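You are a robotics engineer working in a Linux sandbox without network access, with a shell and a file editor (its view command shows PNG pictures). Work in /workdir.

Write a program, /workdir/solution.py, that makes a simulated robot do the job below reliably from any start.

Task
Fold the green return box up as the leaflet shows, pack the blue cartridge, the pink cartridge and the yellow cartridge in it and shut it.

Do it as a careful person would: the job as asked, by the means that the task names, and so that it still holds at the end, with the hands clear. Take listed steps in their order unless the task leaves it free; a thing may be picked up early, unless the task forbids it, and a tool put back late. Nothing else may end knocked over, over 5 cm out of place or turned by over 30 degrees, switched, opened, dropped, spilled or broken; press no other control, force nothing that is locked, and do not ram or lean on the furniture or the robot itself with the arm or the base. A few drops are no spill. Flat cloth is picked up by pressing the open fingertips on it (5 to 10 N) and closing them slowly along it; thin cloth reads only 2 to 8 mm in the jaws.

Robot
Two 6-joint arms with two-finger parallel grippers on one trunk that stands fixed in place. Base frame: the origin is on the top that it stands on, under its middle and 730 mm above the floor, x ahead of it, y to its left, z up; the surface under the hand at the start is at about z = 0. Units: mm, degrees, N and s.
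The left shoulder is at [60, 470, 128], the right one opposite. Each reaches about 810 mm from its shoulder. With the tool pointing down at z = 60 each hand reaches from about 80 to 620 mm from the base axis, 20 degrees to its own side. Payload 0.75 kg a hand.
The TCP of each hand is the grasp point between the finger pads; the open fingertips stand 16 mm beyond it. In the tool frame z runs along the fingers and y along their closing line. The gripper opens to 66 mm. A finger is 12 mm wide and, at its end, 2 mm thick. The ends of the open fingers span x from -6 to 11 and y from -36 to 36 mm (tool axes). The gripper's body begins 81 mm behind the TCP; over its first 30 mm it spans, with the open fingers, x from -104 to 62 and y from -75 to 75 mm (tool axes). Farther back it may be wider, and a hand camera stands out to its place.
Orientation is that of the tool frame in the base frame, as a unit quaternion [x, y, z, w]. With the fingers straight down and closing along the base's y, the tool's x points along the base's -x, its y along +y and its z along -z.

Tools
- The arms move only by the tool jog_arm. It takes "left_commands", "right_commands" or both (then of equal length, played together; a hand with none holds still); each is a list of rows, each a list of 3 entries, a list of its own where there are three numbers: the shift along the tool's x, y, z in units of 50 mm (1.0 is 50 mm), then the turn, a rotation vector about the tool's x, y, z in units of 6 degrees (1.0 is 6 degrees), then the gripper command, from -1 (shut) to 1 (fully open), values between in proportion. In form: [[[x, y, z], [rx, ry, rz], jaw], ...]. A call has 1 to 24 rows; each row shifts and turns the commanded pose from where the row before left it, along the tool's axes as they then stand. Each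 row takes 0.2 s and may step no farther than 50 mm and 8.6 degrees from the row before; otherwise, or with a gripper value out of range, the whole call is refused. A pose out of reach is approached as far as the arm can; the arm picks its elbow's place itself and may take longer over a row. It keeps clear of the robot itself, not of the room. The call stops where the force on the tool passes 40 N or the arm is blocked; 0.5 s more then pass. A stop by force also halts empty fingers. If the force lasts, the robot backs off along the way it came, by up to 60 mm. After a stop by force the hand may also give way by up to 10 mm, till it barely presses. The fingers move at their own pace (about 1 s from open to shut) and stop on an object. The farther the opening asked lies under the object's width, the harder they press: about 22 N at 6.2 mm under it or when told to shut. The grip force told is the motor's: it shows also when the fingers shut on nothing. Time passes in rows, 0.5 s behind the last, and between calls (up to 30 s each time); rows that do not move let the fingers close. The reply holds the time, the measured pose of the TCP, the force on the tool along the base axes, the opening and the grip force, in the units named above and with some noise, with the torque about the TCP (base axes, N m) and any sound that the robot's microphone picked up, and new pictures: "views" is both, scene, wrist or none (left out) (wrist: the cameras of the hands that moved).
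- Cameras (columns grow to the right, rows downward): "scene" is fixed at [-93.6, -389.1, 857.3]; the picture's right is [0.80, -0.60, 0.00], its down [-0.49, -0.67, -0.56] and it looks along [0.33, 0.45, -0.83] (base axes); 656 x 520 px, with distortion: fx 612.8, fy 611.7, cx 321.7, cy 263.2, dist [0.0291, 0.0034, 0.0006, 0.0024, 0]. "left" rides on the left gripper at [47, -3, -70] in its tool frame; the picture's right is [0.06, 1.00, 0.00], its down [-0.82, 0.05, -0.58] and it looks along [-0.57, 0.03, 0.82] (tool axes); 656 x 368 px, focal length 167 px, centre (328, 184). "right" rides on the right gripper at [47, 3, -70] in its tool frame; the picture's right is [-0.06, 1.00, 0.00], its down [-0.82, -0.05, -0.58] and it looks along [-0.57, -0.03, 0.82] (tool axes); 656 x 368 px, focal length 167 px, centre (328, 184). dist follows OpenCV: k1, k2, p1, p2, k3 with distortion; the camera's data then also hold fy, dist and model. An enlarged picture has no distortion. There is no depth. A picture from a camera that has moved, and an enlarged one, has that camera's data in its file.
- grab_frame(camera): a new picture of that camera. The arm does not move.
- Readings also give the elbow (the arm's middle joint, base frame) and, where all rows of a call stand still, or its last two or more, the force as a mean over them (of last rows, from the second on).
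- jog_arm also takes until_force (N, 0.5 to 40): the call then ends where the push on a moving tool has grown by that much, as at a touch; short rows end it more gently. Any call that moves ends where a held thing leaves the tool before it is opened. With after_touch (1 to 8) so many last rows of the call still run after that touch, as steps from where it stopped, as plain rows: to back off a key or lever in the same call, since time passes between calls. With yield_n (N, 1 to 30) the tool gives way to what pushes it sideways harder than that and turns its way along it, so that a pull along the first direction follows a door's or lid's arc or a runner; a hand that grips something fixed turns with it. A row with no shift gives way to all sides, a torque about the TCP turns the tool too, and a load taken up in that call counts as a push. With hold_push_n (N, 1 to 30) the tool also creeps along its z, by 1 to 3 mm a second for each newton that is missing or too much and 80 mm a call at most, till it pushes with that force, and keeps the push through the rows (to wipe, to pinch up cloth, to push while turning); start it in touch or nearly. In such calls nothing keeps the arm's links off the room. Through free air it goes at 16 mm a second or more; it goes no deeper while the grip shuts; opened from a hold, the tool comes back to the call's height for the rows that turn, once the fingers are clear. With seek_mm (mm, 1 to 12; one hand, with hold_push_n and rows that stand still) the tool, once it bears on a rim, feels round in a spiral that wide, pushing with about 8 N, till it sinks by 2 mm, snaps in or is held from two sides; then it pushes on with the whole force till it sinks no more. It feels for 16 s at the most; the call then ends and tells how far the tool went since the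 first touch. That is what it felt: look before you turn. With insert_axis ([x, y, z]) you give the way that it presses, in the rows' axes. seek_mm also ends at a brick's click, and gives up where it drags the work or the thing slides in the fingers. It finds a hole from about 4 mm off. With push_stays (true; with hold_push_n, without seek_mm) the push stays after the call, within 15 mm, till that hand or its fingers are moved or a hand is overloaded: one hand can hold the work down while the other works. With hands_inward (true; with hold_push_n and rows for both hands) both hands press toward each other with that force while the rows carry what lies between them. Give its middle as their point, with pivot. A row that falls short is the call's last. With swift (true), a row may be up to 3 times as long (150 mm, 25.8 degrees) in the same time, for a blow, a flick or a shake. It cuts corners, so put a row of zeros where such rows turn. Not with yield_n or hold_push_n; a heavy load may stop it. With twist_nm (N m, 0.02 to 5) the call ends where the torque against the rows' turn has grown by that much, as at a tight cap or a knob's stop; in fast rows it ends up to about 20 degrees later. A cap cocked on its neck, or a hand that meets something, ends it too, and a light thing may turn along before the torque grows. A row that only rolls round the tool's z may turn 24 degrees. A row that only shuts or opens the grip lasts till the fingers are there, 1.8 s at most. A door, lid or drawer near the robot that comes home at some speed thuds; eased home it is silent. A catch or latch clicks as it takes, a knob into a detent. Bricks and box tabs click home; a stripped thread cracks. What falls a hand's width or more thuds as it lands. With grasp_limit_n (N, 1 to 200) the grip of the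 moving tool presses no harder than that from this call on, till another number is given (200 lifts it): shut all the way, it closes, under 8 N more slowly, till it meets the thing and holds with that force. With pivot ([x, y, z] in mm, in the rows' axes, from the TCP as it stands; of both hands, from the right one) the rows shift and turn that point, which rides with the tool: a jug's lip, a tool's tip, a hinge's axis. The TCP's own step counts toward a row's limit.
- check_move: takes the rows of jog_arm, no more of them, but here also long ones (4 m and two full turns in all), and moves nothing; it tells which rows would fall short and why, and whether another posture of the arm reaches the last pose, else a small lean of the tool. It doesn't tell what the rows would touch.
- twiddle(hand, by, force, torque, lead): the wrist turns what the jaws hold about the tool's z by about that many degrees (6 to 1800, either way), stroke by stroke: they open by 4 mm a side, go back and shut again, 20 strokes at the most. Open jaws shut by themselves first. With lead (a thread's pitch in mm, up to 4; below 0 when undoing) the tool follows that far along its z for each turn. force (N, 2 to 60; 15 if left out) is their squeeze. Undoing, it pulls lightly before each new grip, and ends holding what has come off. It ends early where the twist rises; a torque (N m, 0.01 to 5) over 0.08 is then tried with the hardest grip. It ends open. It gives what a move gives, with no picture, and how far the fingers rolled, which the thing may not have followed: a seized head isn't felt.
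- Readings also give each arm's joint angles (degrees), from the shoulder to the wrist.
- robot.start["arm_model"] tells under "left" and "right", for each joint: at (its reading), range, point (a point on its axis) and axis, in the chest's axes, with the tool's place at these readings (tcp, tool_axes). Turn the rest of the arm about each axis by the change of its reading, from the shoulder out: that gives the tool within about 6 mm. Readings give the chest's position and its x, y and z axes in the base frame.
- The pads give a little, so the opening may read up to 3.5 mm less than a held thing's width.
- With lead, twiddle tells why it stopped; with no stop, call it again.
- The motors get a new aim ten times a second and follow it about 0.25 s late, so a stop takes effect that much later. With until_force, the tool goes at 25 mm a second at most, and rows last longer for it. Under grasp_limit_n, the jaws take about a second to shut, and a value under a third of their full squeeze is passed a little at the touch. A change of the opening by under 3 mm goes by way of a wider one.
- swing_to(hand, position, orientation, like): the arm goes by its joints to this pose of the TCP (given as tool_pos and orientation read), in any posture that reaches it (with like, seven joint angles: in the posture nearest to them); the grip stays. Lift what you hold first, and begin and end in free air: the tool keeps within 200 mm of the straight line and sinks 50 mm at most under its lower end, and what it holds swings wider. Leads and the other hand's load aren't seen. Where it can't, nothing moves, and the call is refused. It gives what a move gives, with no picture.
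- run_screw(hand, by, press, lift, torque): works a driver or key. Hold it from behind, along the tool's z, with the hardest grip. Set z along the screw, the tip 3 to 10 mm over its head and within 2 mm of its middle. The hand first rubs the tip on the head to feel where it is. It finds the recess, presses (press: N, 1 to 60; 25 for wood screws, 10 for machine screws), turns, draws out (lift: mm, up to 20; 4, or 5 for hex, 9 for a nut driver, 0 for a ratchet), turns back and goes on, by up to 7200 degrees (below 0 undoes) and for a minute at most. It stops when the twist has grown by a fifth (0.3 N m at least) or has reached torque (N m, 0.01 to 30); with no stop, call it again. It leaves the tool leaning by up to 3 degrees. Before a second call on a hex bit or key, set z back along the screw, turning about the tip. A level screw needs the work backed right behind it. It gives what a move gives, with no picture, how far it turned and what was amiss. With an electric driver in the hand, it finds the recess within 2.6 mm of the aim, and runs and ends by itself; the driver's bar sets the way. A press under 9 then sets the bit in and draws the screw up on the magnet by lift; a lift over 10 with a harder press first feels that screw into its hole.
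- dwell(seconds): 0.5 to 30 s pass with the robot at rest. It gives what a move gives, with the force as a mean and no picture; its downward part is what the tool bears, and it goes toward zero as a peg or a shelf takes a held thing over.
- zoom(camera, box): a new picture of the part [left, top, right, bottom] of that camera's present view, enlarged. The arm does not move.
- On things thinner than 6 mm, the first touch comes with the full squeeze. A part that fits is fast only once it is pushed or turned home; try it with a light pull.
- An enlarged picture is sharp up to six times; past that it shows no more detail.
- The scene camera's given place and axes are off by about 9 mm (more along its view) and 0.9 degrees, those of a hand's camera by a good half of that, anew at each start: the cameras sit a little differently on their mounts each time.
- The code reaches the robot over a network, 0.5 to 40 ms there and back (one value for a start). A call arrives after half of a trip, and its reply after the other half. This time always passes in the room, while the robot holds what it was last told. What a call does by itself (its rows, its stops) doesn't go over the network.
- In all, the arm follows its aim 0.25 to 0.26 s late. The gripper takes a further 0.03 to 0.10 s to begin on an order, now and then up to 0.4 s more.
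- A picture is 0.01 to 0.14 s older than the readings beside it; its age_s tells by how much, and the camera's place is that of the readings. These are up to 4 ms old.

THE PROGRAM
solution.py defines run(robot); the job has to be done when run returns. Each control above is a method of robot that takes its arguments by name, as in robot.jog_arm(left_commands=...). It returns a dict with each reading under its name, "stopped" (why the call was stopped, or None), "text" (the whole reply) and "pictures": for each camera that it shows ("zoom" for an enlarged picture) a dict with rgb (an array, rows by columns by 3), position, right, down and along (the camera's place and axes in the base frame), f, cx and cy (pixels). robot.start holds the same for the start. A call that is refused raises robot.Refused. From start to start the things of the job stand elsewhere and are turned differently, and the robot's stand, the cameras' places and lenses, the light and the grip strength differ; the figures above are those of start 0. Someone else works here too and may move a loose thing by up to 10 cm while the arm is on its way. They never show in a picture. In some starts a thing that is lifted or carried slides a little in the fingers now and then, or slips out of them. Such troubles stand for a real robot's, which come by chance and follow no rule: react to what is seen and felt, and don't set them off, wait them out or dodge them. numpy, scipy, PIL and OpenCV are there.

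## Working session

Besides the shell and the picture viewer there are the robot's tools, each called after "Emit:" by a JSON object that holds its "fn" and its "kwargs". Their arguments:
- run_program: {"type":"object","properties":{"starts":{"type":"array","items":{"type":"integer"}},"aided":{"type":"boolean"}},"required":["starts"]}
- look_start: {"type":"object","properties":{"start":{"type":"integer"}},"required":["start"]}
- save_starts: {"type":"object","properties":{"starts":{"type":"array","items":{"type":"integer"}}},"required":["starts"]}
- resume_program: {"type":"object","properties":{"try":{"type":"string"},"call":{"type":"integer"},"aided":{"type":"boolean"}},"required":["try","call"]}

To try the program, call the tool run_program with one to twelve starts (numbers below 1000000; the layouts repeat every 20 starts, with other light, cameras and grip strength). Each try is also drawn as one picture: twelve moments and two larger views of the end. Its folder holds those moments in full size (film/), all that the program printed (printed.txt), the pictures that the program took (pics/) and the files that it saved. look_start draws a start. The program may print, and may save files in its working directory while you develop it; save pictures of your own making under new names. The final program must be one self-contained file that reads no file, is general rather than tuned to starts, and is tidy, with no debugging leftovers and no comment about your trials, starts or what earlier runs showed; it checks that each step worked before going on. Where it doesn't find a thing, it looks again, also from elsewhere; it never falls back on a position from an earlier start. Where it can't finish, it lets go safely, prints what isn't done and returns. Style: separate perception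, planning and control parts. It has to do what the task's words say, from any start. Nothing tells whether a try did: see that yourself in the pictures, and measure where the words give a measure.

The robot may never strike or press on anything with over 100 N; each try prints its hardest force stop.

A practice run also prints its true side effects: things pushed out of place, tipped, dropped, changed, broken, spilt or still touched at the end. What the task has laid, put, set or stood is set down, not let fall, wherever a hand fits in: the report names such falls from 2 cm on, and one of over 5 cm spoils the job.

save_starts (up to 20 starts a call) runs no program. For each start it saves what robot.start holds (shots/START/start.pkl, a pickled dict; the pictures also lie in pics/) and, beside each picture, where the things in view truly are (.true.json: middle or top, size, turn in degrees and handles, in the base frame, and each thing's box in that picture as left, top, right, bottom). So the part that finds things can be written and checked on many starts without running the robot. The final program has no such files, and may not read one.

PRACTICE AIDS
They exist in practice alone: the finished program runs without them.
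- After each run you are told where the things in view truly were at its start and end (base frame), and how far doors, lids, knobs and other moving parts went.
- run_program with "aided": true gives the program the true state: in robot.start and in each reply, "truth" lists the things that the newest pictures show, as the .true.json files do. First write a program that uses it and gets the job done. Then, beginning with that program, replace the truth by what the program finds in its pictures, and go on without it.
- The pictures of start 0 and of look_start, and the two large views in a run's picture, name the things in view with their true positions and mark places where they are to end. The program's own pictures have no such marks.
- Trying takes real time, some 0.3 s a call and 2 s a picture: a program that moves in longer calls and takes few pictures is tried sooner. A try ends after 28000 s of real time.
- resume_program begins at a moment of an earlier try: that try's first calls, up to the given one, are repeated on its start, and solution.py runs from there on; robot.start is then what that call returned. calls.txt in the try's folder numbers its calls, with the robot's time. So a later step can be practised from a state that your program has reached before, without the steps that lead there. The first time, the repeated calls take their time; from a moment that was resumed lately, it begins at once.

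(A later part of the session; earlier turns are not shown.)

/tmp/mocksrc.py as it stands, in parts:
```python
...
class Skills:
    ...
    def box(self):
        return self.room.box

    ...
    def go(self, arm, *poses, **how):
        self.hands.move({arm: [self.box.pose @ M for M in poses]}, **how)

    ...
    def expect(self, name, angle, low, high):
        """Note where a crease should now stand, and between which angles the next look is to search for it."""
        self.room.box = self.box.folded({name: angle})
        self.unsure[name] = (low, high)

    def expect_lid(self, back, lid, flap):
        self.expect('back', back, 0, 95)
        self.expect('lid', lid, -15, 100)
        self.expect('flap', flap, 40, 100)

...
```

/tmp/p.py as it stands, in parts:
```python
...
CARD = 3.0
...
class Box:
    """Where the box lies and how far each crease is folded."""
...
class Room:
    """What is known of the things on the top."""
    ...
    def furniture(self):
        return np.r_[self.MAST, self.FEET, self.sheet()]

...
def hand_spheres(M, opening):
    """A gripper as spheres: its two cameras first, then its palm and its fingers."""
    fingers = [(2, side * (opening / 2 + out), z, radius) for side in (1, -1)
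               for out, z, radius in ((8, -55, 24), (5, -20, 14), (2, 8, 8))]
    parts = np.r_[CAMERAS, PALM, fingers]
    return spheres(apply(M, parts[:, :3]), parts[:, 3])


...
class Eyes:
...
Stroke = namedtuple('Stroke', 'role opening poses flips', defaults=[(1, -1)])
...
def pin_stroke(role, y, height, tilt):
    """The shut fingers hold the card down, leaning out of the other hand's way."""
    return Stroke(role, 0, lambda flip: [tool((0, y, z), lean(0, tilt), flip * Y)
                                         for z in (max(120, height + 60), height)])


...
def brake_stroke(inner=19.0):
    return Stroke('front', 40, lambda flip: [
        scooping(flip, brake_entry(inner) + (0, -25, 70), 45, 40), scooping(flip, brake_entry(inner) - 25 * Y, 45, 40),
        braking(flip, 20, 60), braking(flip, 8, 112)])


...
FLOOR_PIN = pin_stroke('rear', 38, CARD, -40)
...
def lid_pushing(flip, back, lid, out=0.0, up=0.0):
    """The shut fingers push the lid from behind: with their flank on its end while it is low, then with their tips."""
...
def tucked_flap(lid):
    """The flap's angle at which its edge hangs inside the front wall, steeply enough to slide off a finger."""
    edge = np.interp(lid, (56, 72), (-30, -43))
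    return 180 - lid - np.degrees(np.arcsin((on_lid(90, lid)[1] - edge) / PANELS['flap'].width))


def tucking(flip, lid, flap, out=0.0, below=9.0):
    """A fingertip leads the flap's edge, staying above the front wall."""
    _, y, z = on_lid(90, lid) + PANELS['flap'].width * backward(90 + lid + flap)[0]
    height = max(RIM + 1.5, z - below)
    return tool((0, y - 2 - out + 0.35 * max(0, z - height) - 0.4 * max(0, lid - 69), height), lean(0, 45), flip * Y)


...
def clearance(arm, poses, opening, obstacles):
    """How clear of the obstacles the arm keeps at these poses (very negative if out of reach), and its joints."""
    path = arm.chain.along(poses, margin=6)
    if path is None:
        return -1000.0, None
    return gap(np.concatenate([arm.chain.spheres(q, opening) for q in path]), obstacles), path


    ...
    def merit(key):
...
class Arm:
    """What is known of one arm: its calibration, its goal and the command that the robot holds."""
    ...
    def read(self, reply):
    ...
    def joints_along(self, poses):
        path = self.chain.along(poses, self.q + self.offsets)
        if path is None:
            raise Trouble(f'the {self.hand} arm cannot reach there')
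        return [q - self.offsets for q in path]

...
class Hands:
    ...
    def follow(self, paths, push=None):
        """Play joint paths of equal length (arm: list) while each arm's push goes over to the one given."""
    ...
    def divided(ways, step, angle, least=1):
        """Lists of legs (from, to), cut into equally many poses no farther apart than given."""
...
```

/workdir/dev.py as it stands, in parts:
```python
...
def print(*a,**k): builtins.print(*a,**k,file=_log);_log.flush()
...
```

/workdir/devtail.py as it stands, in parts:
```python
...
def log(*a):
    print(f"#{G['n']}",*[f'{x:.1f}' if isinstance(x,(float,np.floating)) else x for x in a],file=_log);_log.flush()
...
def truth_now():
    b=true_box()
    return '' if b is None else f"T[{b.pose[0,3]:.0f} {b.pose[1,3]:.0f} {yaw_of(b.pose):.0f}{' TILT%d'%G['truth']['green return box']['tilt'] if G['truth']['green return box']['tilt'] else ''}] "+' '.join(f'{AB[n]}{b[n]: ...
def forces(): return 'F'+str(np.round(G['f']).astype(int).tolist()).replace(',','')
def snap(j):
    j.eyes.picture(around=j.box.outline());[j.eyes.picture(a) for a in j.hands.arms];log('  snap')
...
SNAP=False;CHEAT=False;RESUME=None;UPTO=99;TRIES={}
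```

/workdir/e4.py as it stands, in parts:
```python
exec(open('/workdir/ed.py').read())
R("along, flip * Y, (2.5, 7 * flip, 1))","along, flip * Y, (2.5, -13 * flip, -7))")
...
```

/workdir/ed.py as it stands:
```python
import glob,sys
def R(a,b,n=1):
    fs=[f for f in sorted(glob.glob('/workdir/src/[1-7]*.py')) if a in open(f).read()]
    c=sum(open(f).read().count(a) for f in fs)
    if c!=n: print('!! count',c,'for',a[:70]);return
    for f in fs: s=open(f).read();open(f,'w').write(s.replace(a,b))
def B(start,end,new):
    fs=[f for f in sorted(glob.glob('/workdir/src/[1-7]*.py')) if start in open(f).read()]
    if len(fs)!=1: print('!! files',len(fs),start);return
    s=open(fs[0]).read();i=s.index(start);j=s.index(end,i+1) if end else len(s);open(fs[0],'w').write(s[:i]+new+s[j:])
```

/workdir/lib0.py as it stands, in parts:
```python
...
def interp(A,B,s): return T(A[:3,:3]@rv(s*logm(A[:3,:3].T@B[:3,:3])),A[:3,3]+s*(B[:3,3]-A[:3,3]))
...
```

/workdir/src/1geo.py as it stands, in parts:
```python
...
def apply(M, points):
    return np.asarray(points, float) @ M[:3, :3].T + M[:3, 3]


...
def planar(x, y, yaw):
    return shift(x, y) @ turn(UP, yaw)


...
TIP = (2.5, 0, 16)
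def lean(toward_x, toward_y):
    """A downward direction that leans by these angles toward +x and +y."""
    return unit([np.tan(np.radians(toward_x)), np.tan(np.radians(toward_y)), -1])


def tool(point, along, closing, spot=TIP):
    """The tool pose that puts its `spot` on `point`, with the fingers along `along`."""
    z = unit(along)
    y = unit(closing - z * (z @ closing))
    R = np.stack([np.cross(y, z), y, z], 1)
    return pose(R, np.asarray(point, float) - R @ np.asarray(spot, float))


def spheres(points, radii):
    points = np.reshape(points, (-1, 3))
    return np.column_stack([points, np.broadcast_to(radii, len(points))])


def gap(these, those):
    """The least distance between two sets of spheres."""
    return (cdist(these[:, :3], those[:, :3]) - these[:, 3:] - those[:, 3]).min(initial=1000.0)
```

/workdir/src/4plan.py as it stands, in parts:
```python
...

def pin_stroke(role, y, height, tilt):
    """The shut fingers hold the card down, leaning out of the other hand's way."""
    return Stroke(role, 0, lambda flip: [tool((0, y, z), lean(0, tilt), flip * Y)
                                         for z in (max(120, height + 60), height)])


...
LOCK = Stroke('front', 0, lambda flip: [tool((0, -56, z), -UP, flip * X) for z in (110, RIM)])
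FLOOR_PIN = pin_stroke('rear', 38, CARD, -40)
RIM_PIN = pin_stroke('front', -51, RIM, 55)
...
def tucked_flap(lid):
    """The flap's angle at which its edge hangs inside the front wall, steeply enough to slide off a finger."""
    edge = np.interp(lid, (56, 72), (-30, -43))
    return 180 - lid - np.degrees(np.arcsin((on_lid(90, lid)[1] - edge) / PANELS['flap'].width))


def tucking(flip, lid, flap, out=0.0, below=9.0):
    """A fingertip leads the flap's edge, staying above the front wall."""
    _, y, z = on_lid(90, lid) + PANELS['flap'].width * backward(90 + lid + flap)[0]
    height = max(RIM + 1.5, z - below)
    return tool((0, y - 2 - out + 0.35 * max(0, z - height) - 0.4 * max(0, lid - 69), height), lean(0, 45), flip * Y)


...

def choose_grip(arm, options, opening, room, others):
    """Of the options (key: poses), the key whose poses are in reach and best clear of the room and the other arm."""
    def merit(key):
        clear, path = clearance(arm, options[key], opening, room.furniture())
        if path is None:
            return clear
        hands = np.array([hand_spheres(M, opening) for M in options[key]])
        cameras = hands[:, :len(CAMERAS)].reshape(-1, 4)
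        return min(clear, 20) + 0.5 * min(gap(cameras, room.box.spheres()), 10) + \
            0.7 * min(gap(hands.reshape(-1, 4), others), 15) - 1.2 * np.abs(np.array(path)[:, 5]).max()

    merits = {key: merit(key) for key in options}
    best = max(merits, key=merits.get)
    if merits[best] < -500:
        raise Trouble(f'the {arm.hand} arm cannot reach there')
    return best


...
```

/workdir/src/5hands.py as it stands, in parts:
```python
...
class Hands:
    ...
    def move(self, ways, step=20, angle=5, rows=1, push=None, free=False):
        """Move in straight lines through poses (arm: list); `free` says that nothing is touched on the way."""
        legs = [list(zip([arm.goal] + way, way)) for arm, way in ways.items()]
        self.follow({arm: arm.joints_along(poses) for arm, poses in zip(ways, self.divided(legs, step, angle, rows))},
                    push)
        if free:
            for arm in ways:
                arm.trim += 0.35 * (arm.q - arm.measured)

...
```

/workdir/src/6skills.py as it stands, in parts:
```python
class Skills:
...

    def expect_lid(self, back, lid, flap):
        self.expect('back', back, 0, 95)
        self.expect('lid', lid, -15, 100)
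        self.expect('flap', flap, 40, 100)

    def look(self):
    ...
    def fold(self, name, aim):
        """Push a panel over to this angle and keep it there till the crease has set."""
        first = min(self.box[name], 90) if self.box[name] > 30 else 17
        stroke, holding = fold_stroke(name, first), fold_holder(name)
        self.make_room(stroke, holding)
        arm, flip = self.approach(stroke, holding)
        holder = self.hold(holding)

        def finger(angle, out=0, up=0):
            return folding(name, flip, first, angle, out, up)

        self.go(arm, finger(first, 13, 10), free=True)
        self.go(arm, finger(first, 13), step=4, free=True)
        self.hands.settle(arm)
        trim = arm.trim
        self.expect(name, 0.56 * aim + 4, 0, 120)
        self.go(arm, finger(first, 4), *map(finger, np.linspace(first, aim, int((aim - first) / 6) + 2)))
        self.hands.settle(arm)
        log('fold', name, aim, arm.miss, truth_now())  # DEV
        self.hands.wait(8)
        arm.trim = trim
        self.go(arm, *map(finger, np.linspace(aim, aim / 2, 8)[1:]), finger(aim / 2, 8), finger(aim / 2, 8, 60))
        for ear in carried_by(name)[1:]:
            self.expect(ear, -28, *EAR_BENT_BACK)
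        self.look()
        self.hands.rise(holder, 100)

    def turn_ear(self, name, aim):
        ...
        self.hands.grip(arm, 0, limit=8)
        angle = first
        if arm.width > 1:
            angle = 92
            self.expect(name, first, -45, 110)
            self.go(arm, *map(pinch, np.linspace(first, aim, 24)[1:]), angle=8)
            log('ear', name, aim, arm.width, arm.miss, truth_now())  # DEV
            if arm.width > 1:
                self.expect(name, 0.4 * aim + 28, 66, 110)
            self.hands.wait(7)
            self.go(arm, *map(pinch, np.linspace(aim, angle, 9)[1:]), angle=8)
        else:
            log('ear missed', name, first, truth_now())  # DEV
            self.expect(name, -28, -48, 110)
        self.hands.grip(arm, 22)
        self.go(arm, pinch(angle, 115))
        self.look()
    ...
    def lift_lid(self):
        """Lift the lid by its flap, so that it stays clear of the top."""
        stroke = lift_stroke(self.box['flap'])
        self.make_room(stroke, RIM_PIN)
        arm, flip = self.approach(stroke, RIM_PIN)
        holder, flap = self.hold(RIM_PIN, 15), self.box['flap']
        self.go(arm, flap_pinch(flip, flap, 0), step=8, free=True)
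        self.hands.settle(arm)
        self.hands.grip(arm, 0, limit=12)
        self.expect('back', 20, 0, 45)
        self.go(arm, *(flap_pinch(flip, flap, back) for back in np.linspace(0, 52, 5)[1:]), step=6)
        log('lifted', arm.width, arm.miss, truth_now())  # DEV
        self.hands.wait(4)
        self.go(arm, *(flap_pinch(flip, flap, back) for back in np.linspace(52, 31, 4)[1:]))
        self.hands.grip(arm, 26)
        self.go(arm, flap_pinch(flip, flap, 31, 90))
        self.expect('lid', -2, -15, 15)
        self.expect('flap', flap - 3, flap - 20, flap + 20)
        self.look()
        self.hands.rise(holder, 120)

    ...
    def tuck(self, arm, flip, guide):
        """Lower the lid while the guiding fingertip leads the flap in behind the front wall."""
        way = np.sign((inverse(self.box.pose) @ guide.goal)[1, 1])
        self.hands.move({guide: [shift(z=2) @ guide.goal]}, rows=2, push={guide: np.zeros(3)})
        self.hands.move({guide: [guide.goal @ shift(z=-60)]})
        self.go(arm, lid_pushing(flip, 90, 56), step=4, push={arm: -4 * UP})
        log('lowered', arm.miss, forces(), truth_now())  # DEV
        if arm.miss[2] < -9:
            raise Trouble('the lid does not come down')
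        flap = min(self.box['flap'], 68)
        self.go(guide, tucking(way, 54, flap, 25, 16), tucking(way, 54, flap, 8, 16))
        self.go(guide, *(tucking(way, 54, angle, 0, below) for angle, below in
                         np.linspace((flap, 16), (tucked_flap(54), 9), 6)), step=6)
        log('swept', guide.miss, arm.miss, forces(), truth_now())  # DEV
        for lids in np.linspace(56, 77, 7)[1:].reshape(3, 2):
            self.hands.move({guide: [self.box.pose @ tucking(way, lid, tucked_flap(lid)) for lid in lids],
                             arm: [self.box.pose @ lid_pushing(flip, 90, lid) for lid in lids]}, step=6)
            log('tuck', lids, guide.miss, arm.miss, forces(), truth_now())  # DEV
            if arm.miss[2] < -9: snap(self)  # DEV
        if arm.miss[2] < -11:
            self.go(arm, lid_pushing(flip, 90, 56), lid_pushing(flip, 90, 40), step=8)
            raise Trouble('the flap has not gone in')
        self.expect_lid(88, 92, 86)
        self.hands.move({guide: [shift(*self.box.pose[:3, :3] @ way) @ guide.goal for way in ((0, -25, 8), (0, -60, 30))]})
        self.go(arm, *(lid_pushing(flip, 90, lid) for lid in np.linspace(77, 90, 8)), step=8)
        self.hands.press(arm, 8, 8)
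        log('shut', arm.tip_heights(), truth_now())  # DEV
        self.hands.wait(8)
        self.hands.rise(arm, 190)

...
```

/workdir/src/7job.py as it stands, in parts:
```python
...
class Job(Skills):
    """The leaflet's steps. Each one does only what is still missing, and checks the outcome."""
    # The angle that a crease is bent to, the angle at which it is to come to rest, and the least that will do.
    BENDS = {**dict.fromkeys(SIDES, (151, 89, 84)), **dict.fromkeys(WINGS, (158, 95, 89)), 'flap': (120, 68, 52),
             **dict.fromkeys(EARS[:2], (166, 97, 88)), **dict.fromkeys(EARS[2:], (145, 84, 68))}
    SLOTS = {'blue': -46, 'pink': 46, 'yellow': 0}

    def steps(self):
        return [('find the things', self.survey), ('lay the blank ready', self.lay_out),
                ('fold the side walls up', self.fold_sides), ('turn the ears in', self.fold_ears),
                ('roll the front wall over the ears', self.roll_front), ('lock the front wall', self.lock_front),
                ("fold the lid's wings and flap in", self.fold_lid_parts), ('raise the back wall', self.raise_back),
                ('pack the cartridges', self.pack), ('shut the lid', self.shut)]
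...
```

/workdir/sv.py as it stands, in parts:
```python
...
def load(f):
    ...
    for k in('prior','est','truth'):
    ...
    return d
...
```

```bash
cd /workdir; cat > e5.py <<'E'
exec(open('/workdir/ed.py').read())
# tuck
R("edge = np.interp(lid, (56, 72), (-30, -43))","edge = np.interp(lid, (54, 72), (-22, -43))")
R("def tucking(flip, lid, flap, out=0.0, below=9.0):","def tucking(flip, lid, flap, out=0.0, below=-5.0):")
R("""np.linspace((flap, 16), (tucked_flap(54), 9), 6)), step=6)
""","""np.linspace((flap, 16), (tucked_flap(54), 9), 6)), step=6)
        log('swept', guide.miss, arm.miss, forces(), truth_now())  # DEV
        self.go(guide, tucking(way, 54, tucked_flap(54)), step=4)
""")
R("""        log('swept', guide.miss, arm.miss, forces(), truth_now())  # DEV
        for lids""","""        log('risen', guide.miss, arm.miss, forces(), truth_now())  # DEV
        if SNAP: snap(self)  # DEV
        for lids""")
# ranges
R("""    def expect_lid(self, back, lid, flap):
        self.expect('back', back, 0, 95)
        self.expect('lid', lid, -15, 100)
        self.expect('flap', flap, 40, 100)
""","""    def expect_lid(self, back, lid, flap):
        self.expect('back', back, 0, 95)
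        self.expect('lid', lid, -15, 100)
        self.expect('flap', flap, min(flap, 68) - 6, flap + 12)
""")
R("self.expect('flap', flap - 3, flap - 20, flap + 20)","self.expect('flap', flap - 5, flap - 14, flap + 4)")
R("self.expect(name, 0.56 * aim + 4, 0, 120)","self.expect(name, 0.56 * aim + 4, 0, 0.56 * aim + 13)")
R("self.expect(name, 0.4 * aim + 28, 66, 110)","self.expect(name, 0.4 * aim + 28, 0.4 * aim + 22, 0.4 * aim + 34)")
R("(166, 97, 88)","(166, 94, 82)")
# singularity
R('''def pin_stroke(role, y, height, tilt):
    """The shut fingers hold the card down, leaning out of the other hand's way."""
    return Stroke(role, 0, lambda flip: [tool((0, y, z), lean(0, tilt), flip * Y)
                                         for z in (max(120, height + 60), height)])
''','''def pin_stroke(role, y, height, tilt, sideways=(0,)):
    """The shut fingers hold the card down, leaning out of the other hand's way and, if need be, sideways."""
    return Stroke(role, 0, lambda way: [tool((0, y, z), lean(way[1], tilt), way[0] * Y)
                                        for z in (max(120, height + 60), height)], list(product((1, -1), sideways)))
''')
R("pin_stroke('rear', 38, CARD, -40)","pin_stroke('rear', 38, CARD, -40, (0, 12, -12))")
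R('''def choose_grip(''','''def wrist_bend(path):
    """The least angle, in degrees, by which the wrist is bent along a joint path; near zero it has to spin."""
    bends = [q[4] * np.exp(1j * q[3]) for q in path]
    return np.degrees(np.abs(np.linspace(bends[:-1], bends[1:], 8)).min())


def choose_grip(''')
R("""        return min(clear, 20) + 0.5 * min(gap(cameras, room.box.spheres()), 10) + \\
""","""        return min(clear, 20) + 0.5 * min(gap(cameras, room.box.spheres()), 10) + min(wrist_bend(path), 12) + \\
""")
R("""        self.follow({arm: arm.joints_along(poses) for arm, poses in zip(ways, self.divided(legs, step, angle, rows))},
                    push)
""","""        paths = np.array([[arm.q, *arm.joints_along(poses)]
                          for arm, poses in zip(ways, self.divided(legs, step, angle, rows))]).swapaxes(0, 1)
        paths = np.concatenate([np.linspace(a, b, int(np.abs(b - a).max() / np.radians(12)) + 2)[1:]
                                for a, b in zip(paths, paths[1:])])
        self.follow(dict(zip(ways, paths.swapaxes(0, 1))), push)
""")
E
python e5.py; grep -n "def lean" -A4 src/1geo.py; grep -n "def tool" -A10 src/1geo.py; ./build "RESUME=[('072_start16',6,9)];TRIES=dict(tries=1);SNAP=True"; python - <<'E'
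import re
exec(''.join(open(f'/workdir/src/{n}.py').read() for n in ('1geo','2model','3vision','4plan','5hands')))
import pickle
np.set_printoptions(precision=0,suppress=True,linewidth=200)
S=pickle.load(open('runs/077_start55/ck3.pk','rb'))
room=Room();room.leaflet=S['room']['leaflet'];b=S['room']['box']
arm=Arm(S['start'],'left')
for pl in (planar(187,-29,11),planar(175,-25,12),planar(200,85,0),planar(230,55,0)):
    room.box=Box(pl,b[2])
    opts={f:[pl@M for M in FLOOR_PIN.poses(f)] for f in FLOOR_PIN.flips}
    oth=hand_spheres(pl@brake_stroke().poses(1)[0],40)
    print(choose_grip(arm,opts,0,room,oth),{f:(lambda c,p:(round(c),round(wrist_bend(p)),round(gap(hand_spheres(P[1],0)[:8],room.box.spheres()))) if p else None)(*clearance(arm,P,0,room.furniture())) for f,P in opts.items()})
for l in (54,59.5,63,66.5,70,73.5,77):
    G=tucking(1,l,tucked_flap(l));print(l,round(tucked_flap(l)),apply(G,TIP),[round(gap(hand_spheres(tucking(w,l,tucked_flap(l)),0),hand_spheres(lid_pushing(f,90,max(l,56)),0))) for w in (1,-1) for f in (1,-1)])
E
```

```text
112:def lean(toward_x, toward_y):
113-    """A downward direction that leans by these angles toward +x and +y."""
114-    return unit([np.tan(np.radians(toward_x)), np.tan(np.radians(toward_y)), -1])
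115-
116-
117:def tool(point, along, closing, spot=TIP):
118-    """The tool pose that puts its `spot` on `point`, with the fingers along `along`."""
119-    z = unit(along)
120-    y = unit(closing - z * (z @ closing))
121-    R = np.stack([np.cross(y, z), y, z], 1)
122-    return pose(R, np.asarray(point, float) - R @ np.asarray(spot, float))
123-
124-
125-def spheres(points, radii):
126-    points = np.reshape(points, (-1, 3))
127-    return np.column_stack([points, np.broadcast_to(radii, len(points))])
(1, -12) {(1, 0): (69, 4, 15), (1, 12): None, (1, -12): (66, 16, 15), (-1, 0): None, (-1, 12): (22, 10, 15), (-1, -12): None}
(1, -12) {(1, 0): (58, 1, 15), (1, 12): None, (1, -12): (74, 14, 15), (-1, 0): (37, 1, 15), (-1, 12): (15, 12, 15), (-1, -12): None}
(1, -12) {(1, 0): (70, 21, 15), (1, 12): (98, 9, 16), (1, -12): (43, 33, 15), (-1, 0): None, (-1, 12): None, (-1, -12): None}
(1, 0) {(1, 0): (40, 22, 15), (1, 12): (68, 10, 16), (1, -12): (13, 34, 15), (-1, 0): None, (-1, 12): None, (-1, -12): None}
54 135 [  0. -24.  83.] [23, 23, 23, 23]
59.5 129 [  0. -30.  74.] [29, 29, 29, 29]
63 125 [  0. -34.  67.] [31, 31, 31, 31]
66.5 120 [  0. -39.  63.] [32, 32, 32, 32]
70 115 [  0. -43.  63.] [31, 31, 31, 31]
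73.5 111 [  0. -47.  63.] [30, 30, 30, 30]
77 109 [  0. -48.  63.] [27, 27, 27, 27]
```

```bash
cd /workdir; cat > e6.py <<'E'
exec(open('/workdir/ed.py').read())
R("lean(way[1], tilt), way[0] * Y)","lean(way[0], tilt), way[1] * Y)")
R("list(product((1, -1), sideways)))","list(product(sideways, (1, -1))))")
R("merits = {key: merit(key) for key in options}","merits = {key: merit(key) - rank // 2 for rank, key in enumerate(options)}")
R('''the key whose poses are in reach and best clear of the room and the other arm."""''','''the key whose poses are in reach and best clear of the room and the other arm;
    of options that are about as good, one of the first."""''')
E
python e6.py; ./build "TRIES=dict(tries=4)"; python mock.py 10 15 2>&1 | tail -4; ./build "RESUME=[('072_start16',6,9)];TRIES=dict(tries=1);SNAP=True"
```

```text
10 xr xr |0 p[420. -70.] y[ 420. -140.] drag[185.  85.]12 xr |1 drag[200. 115.]0 |2 drag[200.  85.]0 drag[200.  85.]12 |3 |4 |5 tow[130. -55.]-12 tow[190. -55.]12 tow[220. -55.]-0 |6 |7 b p y |8 |9 sim 1161s calls 466 pics 246 cpu 37
15 xr xr xr xr |0 y[ 420. -210.] drag[161. 114.]0 drag[156. 104.]0 xr |1 drag[155. 175.]0 |2 drag[155.  55.]0 b[ 420. -315.] p[ 420. -385.] drag[170. -35.]12 |3 |4 |5 tow[115. -25.]-12 tow[190. -55.]0 tow[190. -25.]12 |6 tow[190. -55.]0 |7 b p y |8 |9 sim 1206s calls 477 pics 254 cpu 46
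```

Emit:
{"fn": "resume_program", "kwargs": {"try": "072_start16", "call": 696, "aided": true}}

```text
start 16: the program ran to its end; ended at 1427 s after 204 calls; force stops 0; side effects: none; picture: runs/078_start16/film.png
truly, at the start (base frame, mm): green return box middle [142.0, 131.0, 2.0], turned -10.0 degrees; blue cartridge middle [61.0, -136.0, 8.0], turned -29.0 degrees; green return box inside top [142.0, 133.0, 3.0], turned -10.0 degrees; pink cartridge middle [370.0, 148.0, 8.0], turned 23.0 degrees; yellow cartridge middle [383.0, -41.0, 8.0], turned 111.0 degrees; green return box right front ear middle [236.0, 26.0, 2.0], turned to -0.0 degrees (shut 90.0, open 0.0); green return box right back ear middle [266.0, 198.0, 2.0], turned to 0.0 degrees (shut 90.0, open 0.0); green return box right lid wing middle [270.0, 291.0, 2.0], turned to 0.0 degrees (shut 90.0, open 0.0); green return box right side middle [251.0, 112.0, 2.0], turned to -0.0 degrees (shut 90.0, open 0.0); green return box inner wall middle [115.0, -21.0, 2.0], turned to -0.0 degrees (shut 90.0, open 0.0); green return box wall top middle [121.0, 10.0, 2.0], turned to -0.0 degrees (shut 90.0, open 0.0); green return box back wall middle [158.0, 221.0, 2.0], turned to -0.0 degrees (shut 90.0, open 0.0); green return box front wall middle [126.0, 42.0, 2.0], turned to -0.0 degrees (shut 90.0, open 0.0); leaflet middle [555.0, 201.0, 133.0], turned -91.0 degrees; green return box lid middle [173.0, 305.0, 2.0], turned to -0.0 degrees (shut 90.0, open 0.0); green return box lid flap middle [187.0, 384.0, 2.0], turned to -0.0 degrees (shut 90.0, open 0.0)
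truly, at the end (base frame, mm): green return box middle [232.0, -59.0, 2.0], turned -1.0 degrees; green return box inside top [232.0, -58.0, 3.0], turned -1.0 degrees; guide post middle [219.0, 641.0, 43.0], turned 90.0 degrees; guide post middle [171.0, 641.0, 43.0], turned 90.0 degrees; wing nut middle [285.0, 665.0, 12.0], turned -90.0 degrees; guide post middle [219.0, 689.0, 43.0], turned 90.0 degrees; green return box wall top middle [231.0, -118.0, 59.0], turned to 92.1 degrees (shut 90.0, open 0.0); guide post middle [171.0, 689.0, 43.0], turned 90.0 degrees; green return box front wall middle [231.0, -121.0, 31.0], turned to 89.5 degrees (shut 90.0, open 0.0); green return box inner wall middle [231.0, -114.0, 31.0], turned to 87.2 degrees (shut 90.0, open 0.0); green return box lid flap middle [231.0, -110.0, 30.0], turned to 85.6 degrees (shut 90.0, open 0.0); green return box left front ear middle [179.0, -117.0, 31.0], turned to 89.6 degrees (shut 90.0, open 0.0); leaflet middle [555.0, 201.0, 133.0], turned -91.0 degrees; green return box lid middle [232.0, -53.0, 57.0], turned to 94.2 degrees (shut 90.0, open 0.0); green return box right side middle [314.0, -61.0, 31.0], turned to 89.9 degrees (shut 90.0, open 0.0); green return box right lid wing middle [308.0, -56.0, 36.0], turned to 93.7 degrees (shut 90.0, open 0.0)
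truly, parts that move: green return box right front ear turns from 90 (shut) to 0 (open) degrees: -0 at the start, -0 to 90 on the way, 89.6 at the end; green return box right back ear turns from 90 (shut) to 0 (open) degrees: 0 at the start, 0 to 91.6 on the way, 91.4 at the end; green return box right lid wing turns from 90 (shut) to 0 (open) degrees: 0 at the start, 0 to 94.2 on the way, 93.7 at the end; green return box right side turns from 90 (shut) to 0 (open) degrees: -0 at the start, -0 to 89.9 on the way, 89.9 at the end; green return box inner wall turns from 90 (shut) to 0 (open) degrees: -0 at the start, -0 to 91.3 on the way, 87.2 at the end; green return box wall top turns from 90 (shut) to 0 (open) degrees: -0 at the start, -0 to 92.1 on the way, 92.1 at the end; green return box back wall turns from 90 (shut) to 0 (open) degrees: -0 at the start, -0.1 to 90.5 on the way, 88.1 at the end; green return box front wall turns from 90 (shut) to 0 (open) degrees: -0 at the start, -0 to 90.5 on the way, 89.5 at the end
done
```

```bash
cd /workdir; ./lg 078_start16 | sed -n '/CK8/,$p' | cut -c1-170 | grep -v -E "cart|snap"
```

```text
#854 look2 390/211 d[-8.4 0.7 -0.0] 
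#859 look3 533/339 d[-8.8 0.9 0.1] 
#870 under [1.2 -3.9 1.3] F[[1 1 -3] [1 1 13]] T[232 -55 -1] WT92 IW87 BW43 LF59 RLW94 LLW93 LBE92
#875 pushed [-1.8 -1.1 -0.3] T[232 -55 -1] WT92 IW87 L49 LF59 RLW94 LLW93 LBE92
#878 lowered [-1.2 -2.5 1.2] F[[-2 7 2] [3 4 -3]] T[232 -55 -1] WT92 IW87 L53 LF59 RLW94 LLW93 LBE92
#880 swept [-0.6 2.4 4.7] [-1.6 -1. -1.4] F[[0 4 5] [-3 -8 -3]] T[232 -59 -1] WT92 IW87 L51 LF131 RLW94 LLW93 LBE92
#881 risen [0.4 1.7 5. ] [-1.6 -0.8 -1.5] F[[-1 4 4] [-1 1 -8]] T[232 -60 -1] WT92 IW87 L50 LF135 RLW94 LLW93 LBE92
#885 tuck [59.5 63. ] [-0.5 0.6 1.1] [-1.3 -2.3 -1.1] F[[-2 7 2] [0 0 2]] T[232 -60 -1] WT92 IW87 L60 LF124 RLW94 LLW93 LBE92
#886 tuck [66.5 70. ] [-0.7 1.5 1.7] [-1.4 -1.8 -1.4] F[[-2 7 2] [3 4 -2]] T[232 -60 -1] WT92 IW87 L67 LF116 RLW94 LLW93 LBE92
#887 tuck [73.5 77. ] [-1.8 0.8 -0.7] [-1.5 -3.2 0.7] F[[-2 8 1] [2 3 -2]] T[232 -60 -1] WT92 IW87 BW87 L79 LF107 RLW94 LLW93 LBE92
#891 shut [57.2 57.2] T[232 -59 -1] WT92 IW87 L95 LF85 RLW94 LLW93
#899 look2 420/367 d[-8.0 -0.0 0.0] BW87/88 L91/94 LF83/86
#900 CK9 shut the lid clock 1428 real 341 T[232 -59 -1] WT92 IW87 BW88 L94 LF86 RLW94 LLW92
```

```bash
cd /workdir; ./build "TRIES=dict(tries=5)"
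```

```text
(no output)
```

Emit:
{"fn": "run_program", "kwargs": {"starts": [61,65,68,70,71,73,75,76,77,78,79,64], "aided": true}}

```text
start 61: the program ran to its end; ended at 1062 s after 648 calls; force stops 0; side effects: none; picture: runs/079_start61/film.png
truly, at the start (base frame, mm): green return box middle [263.0, 135.0, 2.0], turned 17.0 degrees; blue cartridge middle [178.0, -237.0, 8.0], turned 156.0 degrees; green return box inside top [263.0, 136.0, 3.0], turned 17.0 degrees; pink cartridge middle [350.0, -104.0, 8.0], turned 66.0 degrees; yellow cartridge middle [184.0, -110.0, 8.0], turned -118.0 degrees; green return box right front ear middle [395.0, 84.0, 2.0], turned to -0.0 degrees (shut 90.0, open 0.0); green return box right side middle [369.0, 168.0, 2.0], turned to -0.0 degrees (shut 90.0, open 0.0); green return box front wall middle [290.0, 48.0, 2.0], turned to -0.0 degrees (shut 90.0, open 0.0); green return box wall top middle [300.0, 17.0, 2.0], turned to -0.0 degrees (shut 90.0, open 0.0); green return box inner wall middle [309.0, -13.0, 2.0], turned to -0.0 degrees (shut 90.0, open 0.0); green return box right back ear middle [343.0, 251.0, 2.0], turned to 0.0 degrees (shut 90.0, open 0.0); green return box back wall middle [236.0, 221.0, 2.0], turned to -0.0 degrees (shut 90.0, open 0.0); green return box left front ear middle [184.0, 18.0, 2.0], turned to -0.0 degrees (shut 90.0, open 0.0); green return box left side middle [158.0, 102.0, 2.0], turned to -0.0 degrees (shut 90.0, open 0.0); leaflet middle [605.0, 168.0, 133.0], turned -93.0 degrees; green return box left back ear middle [132.0, 185.0, 2.0], turned to 0.0 degrees (shut 90.0, open 0.0)
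truly, at the end (base frame, mm): green return box middle [174.0, 40.0, 2.0], turned 43.0 degrees; blue cartridge middle [178.0, -237.0, 8.0], turned 156.0 degrees; green return box inside top [173.0, 42.0, 3.0], turned 43.0 degrees; pink cartridge middle [413.0, -110.0, 8.0], turned 1.0 degrees; yellow cartridge middle [410.0, -178.0, 8.0], turned 180.0 degrees; guide post middle [269.0, 591.0, 43.0], turned 90.0 degrees; guide post middle [221.0, 591.0, 43.0], turned 90.0 degrees; guide post middle [269.0, 639.0, 43.0], turned 90.0 degrees; guide post middle [221.0, 639.0, 43.0], turned 90.0 degrees; wing nut middle [335.0, 615.0, 12.0], turned -90.0 degrees; green return box right lid wing middle [125.0, 238.0, 2.0], turned to 0.8 degrees (shut 90.0, open 0.0); wing nut middle [390.0, 615.0, 12.0], turned -90.0 degrees; bale marker middle [450.0, 615.0, 9.0], turned -90.0 degrees; green return box right back ear middle [174.0, 117.0, 30.0], turned to 92.5 degrees (shut 90.0, open 0.0); green return box right side middle [234.0, 95.0, 31.0], turned to 90.9 degrees (shut 90.0, open 0.0); green return box lid middle [55.0, 170.0, 2.0], turned to 0.1 degrees (shut 90.0, open 0.0)
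truly, parts that move: green return box right front ear turns from 90 (shut) to 0 (open) degrees: -0 at the start, -64.1 to 147.8 on the way, 88 at the end; green return box right side turns from 90 (shut) to 0 (open) degrees: -0 at the start, -0 to 156.7 on the way, 90.9 at the end; green return box front wall turns from 90 (shut) to 0 (open) degrees: -0 at the start, -0.2 to 90.5 on the way, 50.8 at the end; green return box wall top turns from 90 (shut) to 0 (open) degrees: -0 at the start, -3.2 to 96.9 on the way, 26.5 at the end; green return box inner wall turns from 90 (shut) to 0 (open) degrees: -0 at the start, -0 to 132.4 on the way, 79.8 at the end; green return box right back ear turns from 90 (shut) to 0 (open) degrees: 0 at the start, -64.1 to 159.3 on the way, 92.5 at the end; green return box back wall turns from 90 (shut) to 0 (open) degrees: -0 at the start, -3.6 to 1.3 on the way, -0 at the end; green return box left front ear turns from 90 (shut) to 0 (open) degrees: -0 at the start, -70.1 to 146.1 on the way, 88.1 at the end
Stopped lock the front wall the box does not show as expected

start 65: the program ran to its end; ended at 1567 s after 988 calls; force stops 0; side effects: none; picture: runs/079_start65/film.png
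truly, at the start (base frame, mm): green return box middle [170.0, 244.0, 2.0], turned -27.0 degrees; blue cartridge middle [109.0, -15.0, 8.0], turned 76.0 degrees; green return box inside top [171.0, 245.0, 3.0], turned -27.0 degrees; pink cartridge middle [340.0, 45.0, 8.0], turned -50.0 degrees; yellow cartridge middle [393.0, -133.0, 8.0], turned 39.0 degrees; green return box right front ear middle [229.0, 116.0, 2.0], turned to -0.0 degrees (shut 90.0, open 0.0); green return box right side middle [269.0, 194.0, 2.0], turned to -0.0 degrees (shut 90.0, open 0.0); green return box right lid wing middle [338.0, 360.0, 2.0], turned to 0.0 degrees (shut 90.0, open 0.0); green return box inner wall middle [100.0, 105.0, 2.0], turned to -0.0 degrees (shut 90.0, open 0.0); green return box wall top middle [115.0, 134.0, 2.0], turned to -0.0 degrees (shut 90.0, open 0.0); green return box front wall middle [129.0, 162.0, 2.0], turned to -0.0 degrees (shut 90.0, open 0.0); green return box lid middle [249.0, 401.0, 2.0], turned to -0.0 degrees (shut 90.0, open 0.0); green return box right back ear middle [308.0, 272.0, 2.0], turned to 0.0 degrees (shut 90.0, open 0.0); green return box lid flap middle [285.0, 473.0, 2.0], turned to -0.0 degrees (shut 90.0, open 0.0); green return box back wall middle [211.0, 325.0, 2.0], turned to -0.0 degrees (shut 90.0, open 0.0); green return box left lid wing middle [163.0, 448.0, 2.0], turned to 0.0 degrees (shut 90.0, open 0.0)
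truly, at the end (base frame, mm): green return box middle [219.0, -62.0, 2.0], turned -1.0 degrees; green return box inside top [219.0, -60.0, 3.0], turned -1.0 degrees; green return box wall top middle [218.0, -121.0, 59.0], turned to 92.0 degrees (shut 90.0, open 0.0); green return box front wall middle [218.0, -124.0, 31.0], turned to 89.5 degrees (shut 90.0, open 0.0); green return box lid flap middle [218.0, -112.0, 38.0], turned to 89.0 degrees (shut 90.0, open 0.0); green return box inner wall middle [218.0, -117.0, 31.0], turned to 87.3 degrees (shut 90.0, open 0.0); green return box left front ear middle [166.0, -120.0, 31.0], turned to 89.6 degrees (shut 90.0, open 0.0); green return box lid middle [219.0, -55.0, 61.0], turned to 90.6 degrees (shut 90.0, open 0.0); green return box right lid wing middle [295.0, -60.0, 40.0], turned to 93.4 degrees (shut 90.0, open 0.0); green return box right side middle [301.0, -64.0, 31.0], turned to 89.9 degrees (shut 90.0, open 0.0); leaflet middle [617.0, 240.0, 133.0], turned -90.0 degrees; green return box left lid wing middle [144.0, -57.0, 40.0], turned to 95.0 degrees (shut 90.0, open 0.0); green return box left side middle [138.0, -61.0, 31.0], turned to 89.8 degrees (shut 90.0, open 0.0)
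truly, parts that move: green return box right front ear turns from 90 (shut) to 0 (open) degrees: -0 at the start, -64.7 to 146.1 on the way, 89.6 at the end; green return box right side turns from 90 (shut) to 0 (open) degrees: -0 at the start, -0 to 156.9 on the way, 89.9 at the end; green return box right lid wing turns from 90 (shut) to 0 (open) degrees: 0 at the start, 0 to 164 on the way, 93.4 at the end; green return box inner wall turns from 90 (shut) to 0 (open) degrees: -0 at the start, -0 to 109.3 on the way, 87.3 at the end; green return box wall top turns from 90 (shut) to 0 (open) degrees: -0 at the start, -0.5 to 97.2 on the way, 92 at the end; green return box front wall turns from 90 (shut) to 0 (open) degrees: -0 at the start, -0.5 to 90.5 on the way, 89.5 at the end; green return box lid turns from 90 (shut) to 0 (open) degrees: -0 at the start, -0.2 to 93.9 on the way, 90.6 at the end; green return box right back ear turns from 90 (shut) to 0 (open) degrees: 0 at the start, -64.7 to 160 on the way, 90.8 at the end
done

start 68: the program ran to its end; ended at 1446 s after 953 calls; force stops 0; side effects: none; picture: runs/079_start68/film.png
truly, at the start (base frame, mm): green return box middle [297.0, 162.0, 2.0], turned -6.0 degrees; blue cartridge middle [301.0, -99.0, 8.0], turned -115.0 degrees; green return box inside top [297.0, 164.0, 3.0], turned -6.0 degrees; pink cartridge middle [100.0, -127.0, 8.0], turned 77.0 degrees; yellow cartridge middle [481.0, -157.0, 8.0], turned -130.0 degrees; green return box front wall middle [288.0, 72.0, 2.0], turned to -0.0 degrees (shut 90.0, open 0.0); green return box back wall middle [306.0, 252.0, 2.0], turned to -0.0 degrees (shut 90.0, open 0.0); green return box right side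 middle [407.0, 151.0, 2.0], turned to -0.0 degrees (shut 90.0, open 0.0); green return box inner wall middle [281.0, 8.0, 2.0], turned to -0.0 degrees (shut 90.0, open 0.0); green return box wall top middle [284.0, 40.0, 2.0], turned to -0.0 degrees (shut 90.0, open 0.0); green return box left side middle [187.0, 174.0, 2.0], turned to -0.0 degrees (shut 90.0, open 0.0); green return box right front ear middle [398.0, 64.0, 2.0], turned to -0.0 degrees (shut 90.0, open 0.0); green return box right back ear middle [416.0, 238.0, 2.0], turned to 0.0 degrees (shut 90.0, open 0.0); green return box left front ear middle [178.0, 87.0, 2.0], turned to -0.0 degrees (shut 90.0, open 0.0); green return box left back ear middle [196.0, 261.0, 2.0], turned to 0.0 degrees (shut 90.0, open 0.0); green return box lid middle [315.0, 338.0, 2.0], turned to -0.0 degrees (shut 90.0, open 0.0)
truly, at the end (base frame, mm): green return box middle [201.0, -80.0, 2.0], turned -4.0 degrees; green return box inside top [201.0, -79.0, 3.0], turned -4.0 degrees; guide post middle [269.0, 641.0, 43.0], turned 90.0 degrees; guide post middle [221.0, 641.0, 43.0], turned 90.0 degrees; green return box wall top middle [197.0, -139.0, 60.0], turned to 90.7 degrees (shut 90.0, open 0.0); guide post middle [269.0, 689.0, 43.0], turned 90.0 degrees; guide post middle [221.0, 689.0, 43.0], turned 90.0 degrees; green return box front wall middle [196.0, -142.0, 31.0], turned to 89.5 degrees (shut 90.0, open 0.0); wing nut middle [335.0, 665.0, 12.0], turned -90.0 degrees; green return box inner wall middle [197.0, -135.0, 31.0], turned to 88.5 degrees (shut 90.0, open 0.0); green return box lid flap middle [197.0, -130.0, 30.0], turned to 85.2 degrees (shut 90.0, open 0.0); wing nut middle [390.0,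 665.0, 12.0], turned -90.0 degrees; leaflet middle [572.0, 243.0, 133.0], turned -77.0 degrees; green return box right side middle [283.0, -87.0, 31.0], turned to 89.9 degrees (shut 90.0, open 0.0); green return box lid middle [202.0, -73.0, 57.0], turned to 94.7 degrees (shut 90.0, open 0.0); bale marker middle [450.0, 665.0, 9.0], turned -90.0 degrees
truly, parts that move: green return box front wall turns from 90 (shut) to 0 (open) degrees: -0 at the start, -0.3 to 90.5 on the way, 89.5 at the end; green return box back wall turns from 90 (shut) to 0 (open) degrees: -0 at the start, -0.9 to 90.5 on the way, 88 at the end; green return box right side turns from 90 (shut) to 0 (open) degrees: -0 at the start, -0 to 158.6 on the way, 89.9 at the end; green return box inner wall turns from 90 (shut) to 0 (open) degrees: -0 at the start, -0 to 108.5 on the way, 88.5 at the end; green return box wall top turns from 90 (shut) to 0 (open) degrees: -0 at the start, -0.9 to 96.8 on the way, 90.7 at the end; green return box left side turns from 90 (shut) to 0 (open) degrees: -0 at the start, -0 to 151.5 on the way, 89.8 at the end; green return box right front ear turns from 90 (shut) to 0 (open) degrees: -0 at the start, -70.4 to 146.3 on the way, 89.6 at the end; green return box right back ear turns from 90 (shut) to 0 (open) degrees: 0 at the start, -70.4 to 159.5 on the way, 89.6 at the end
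done

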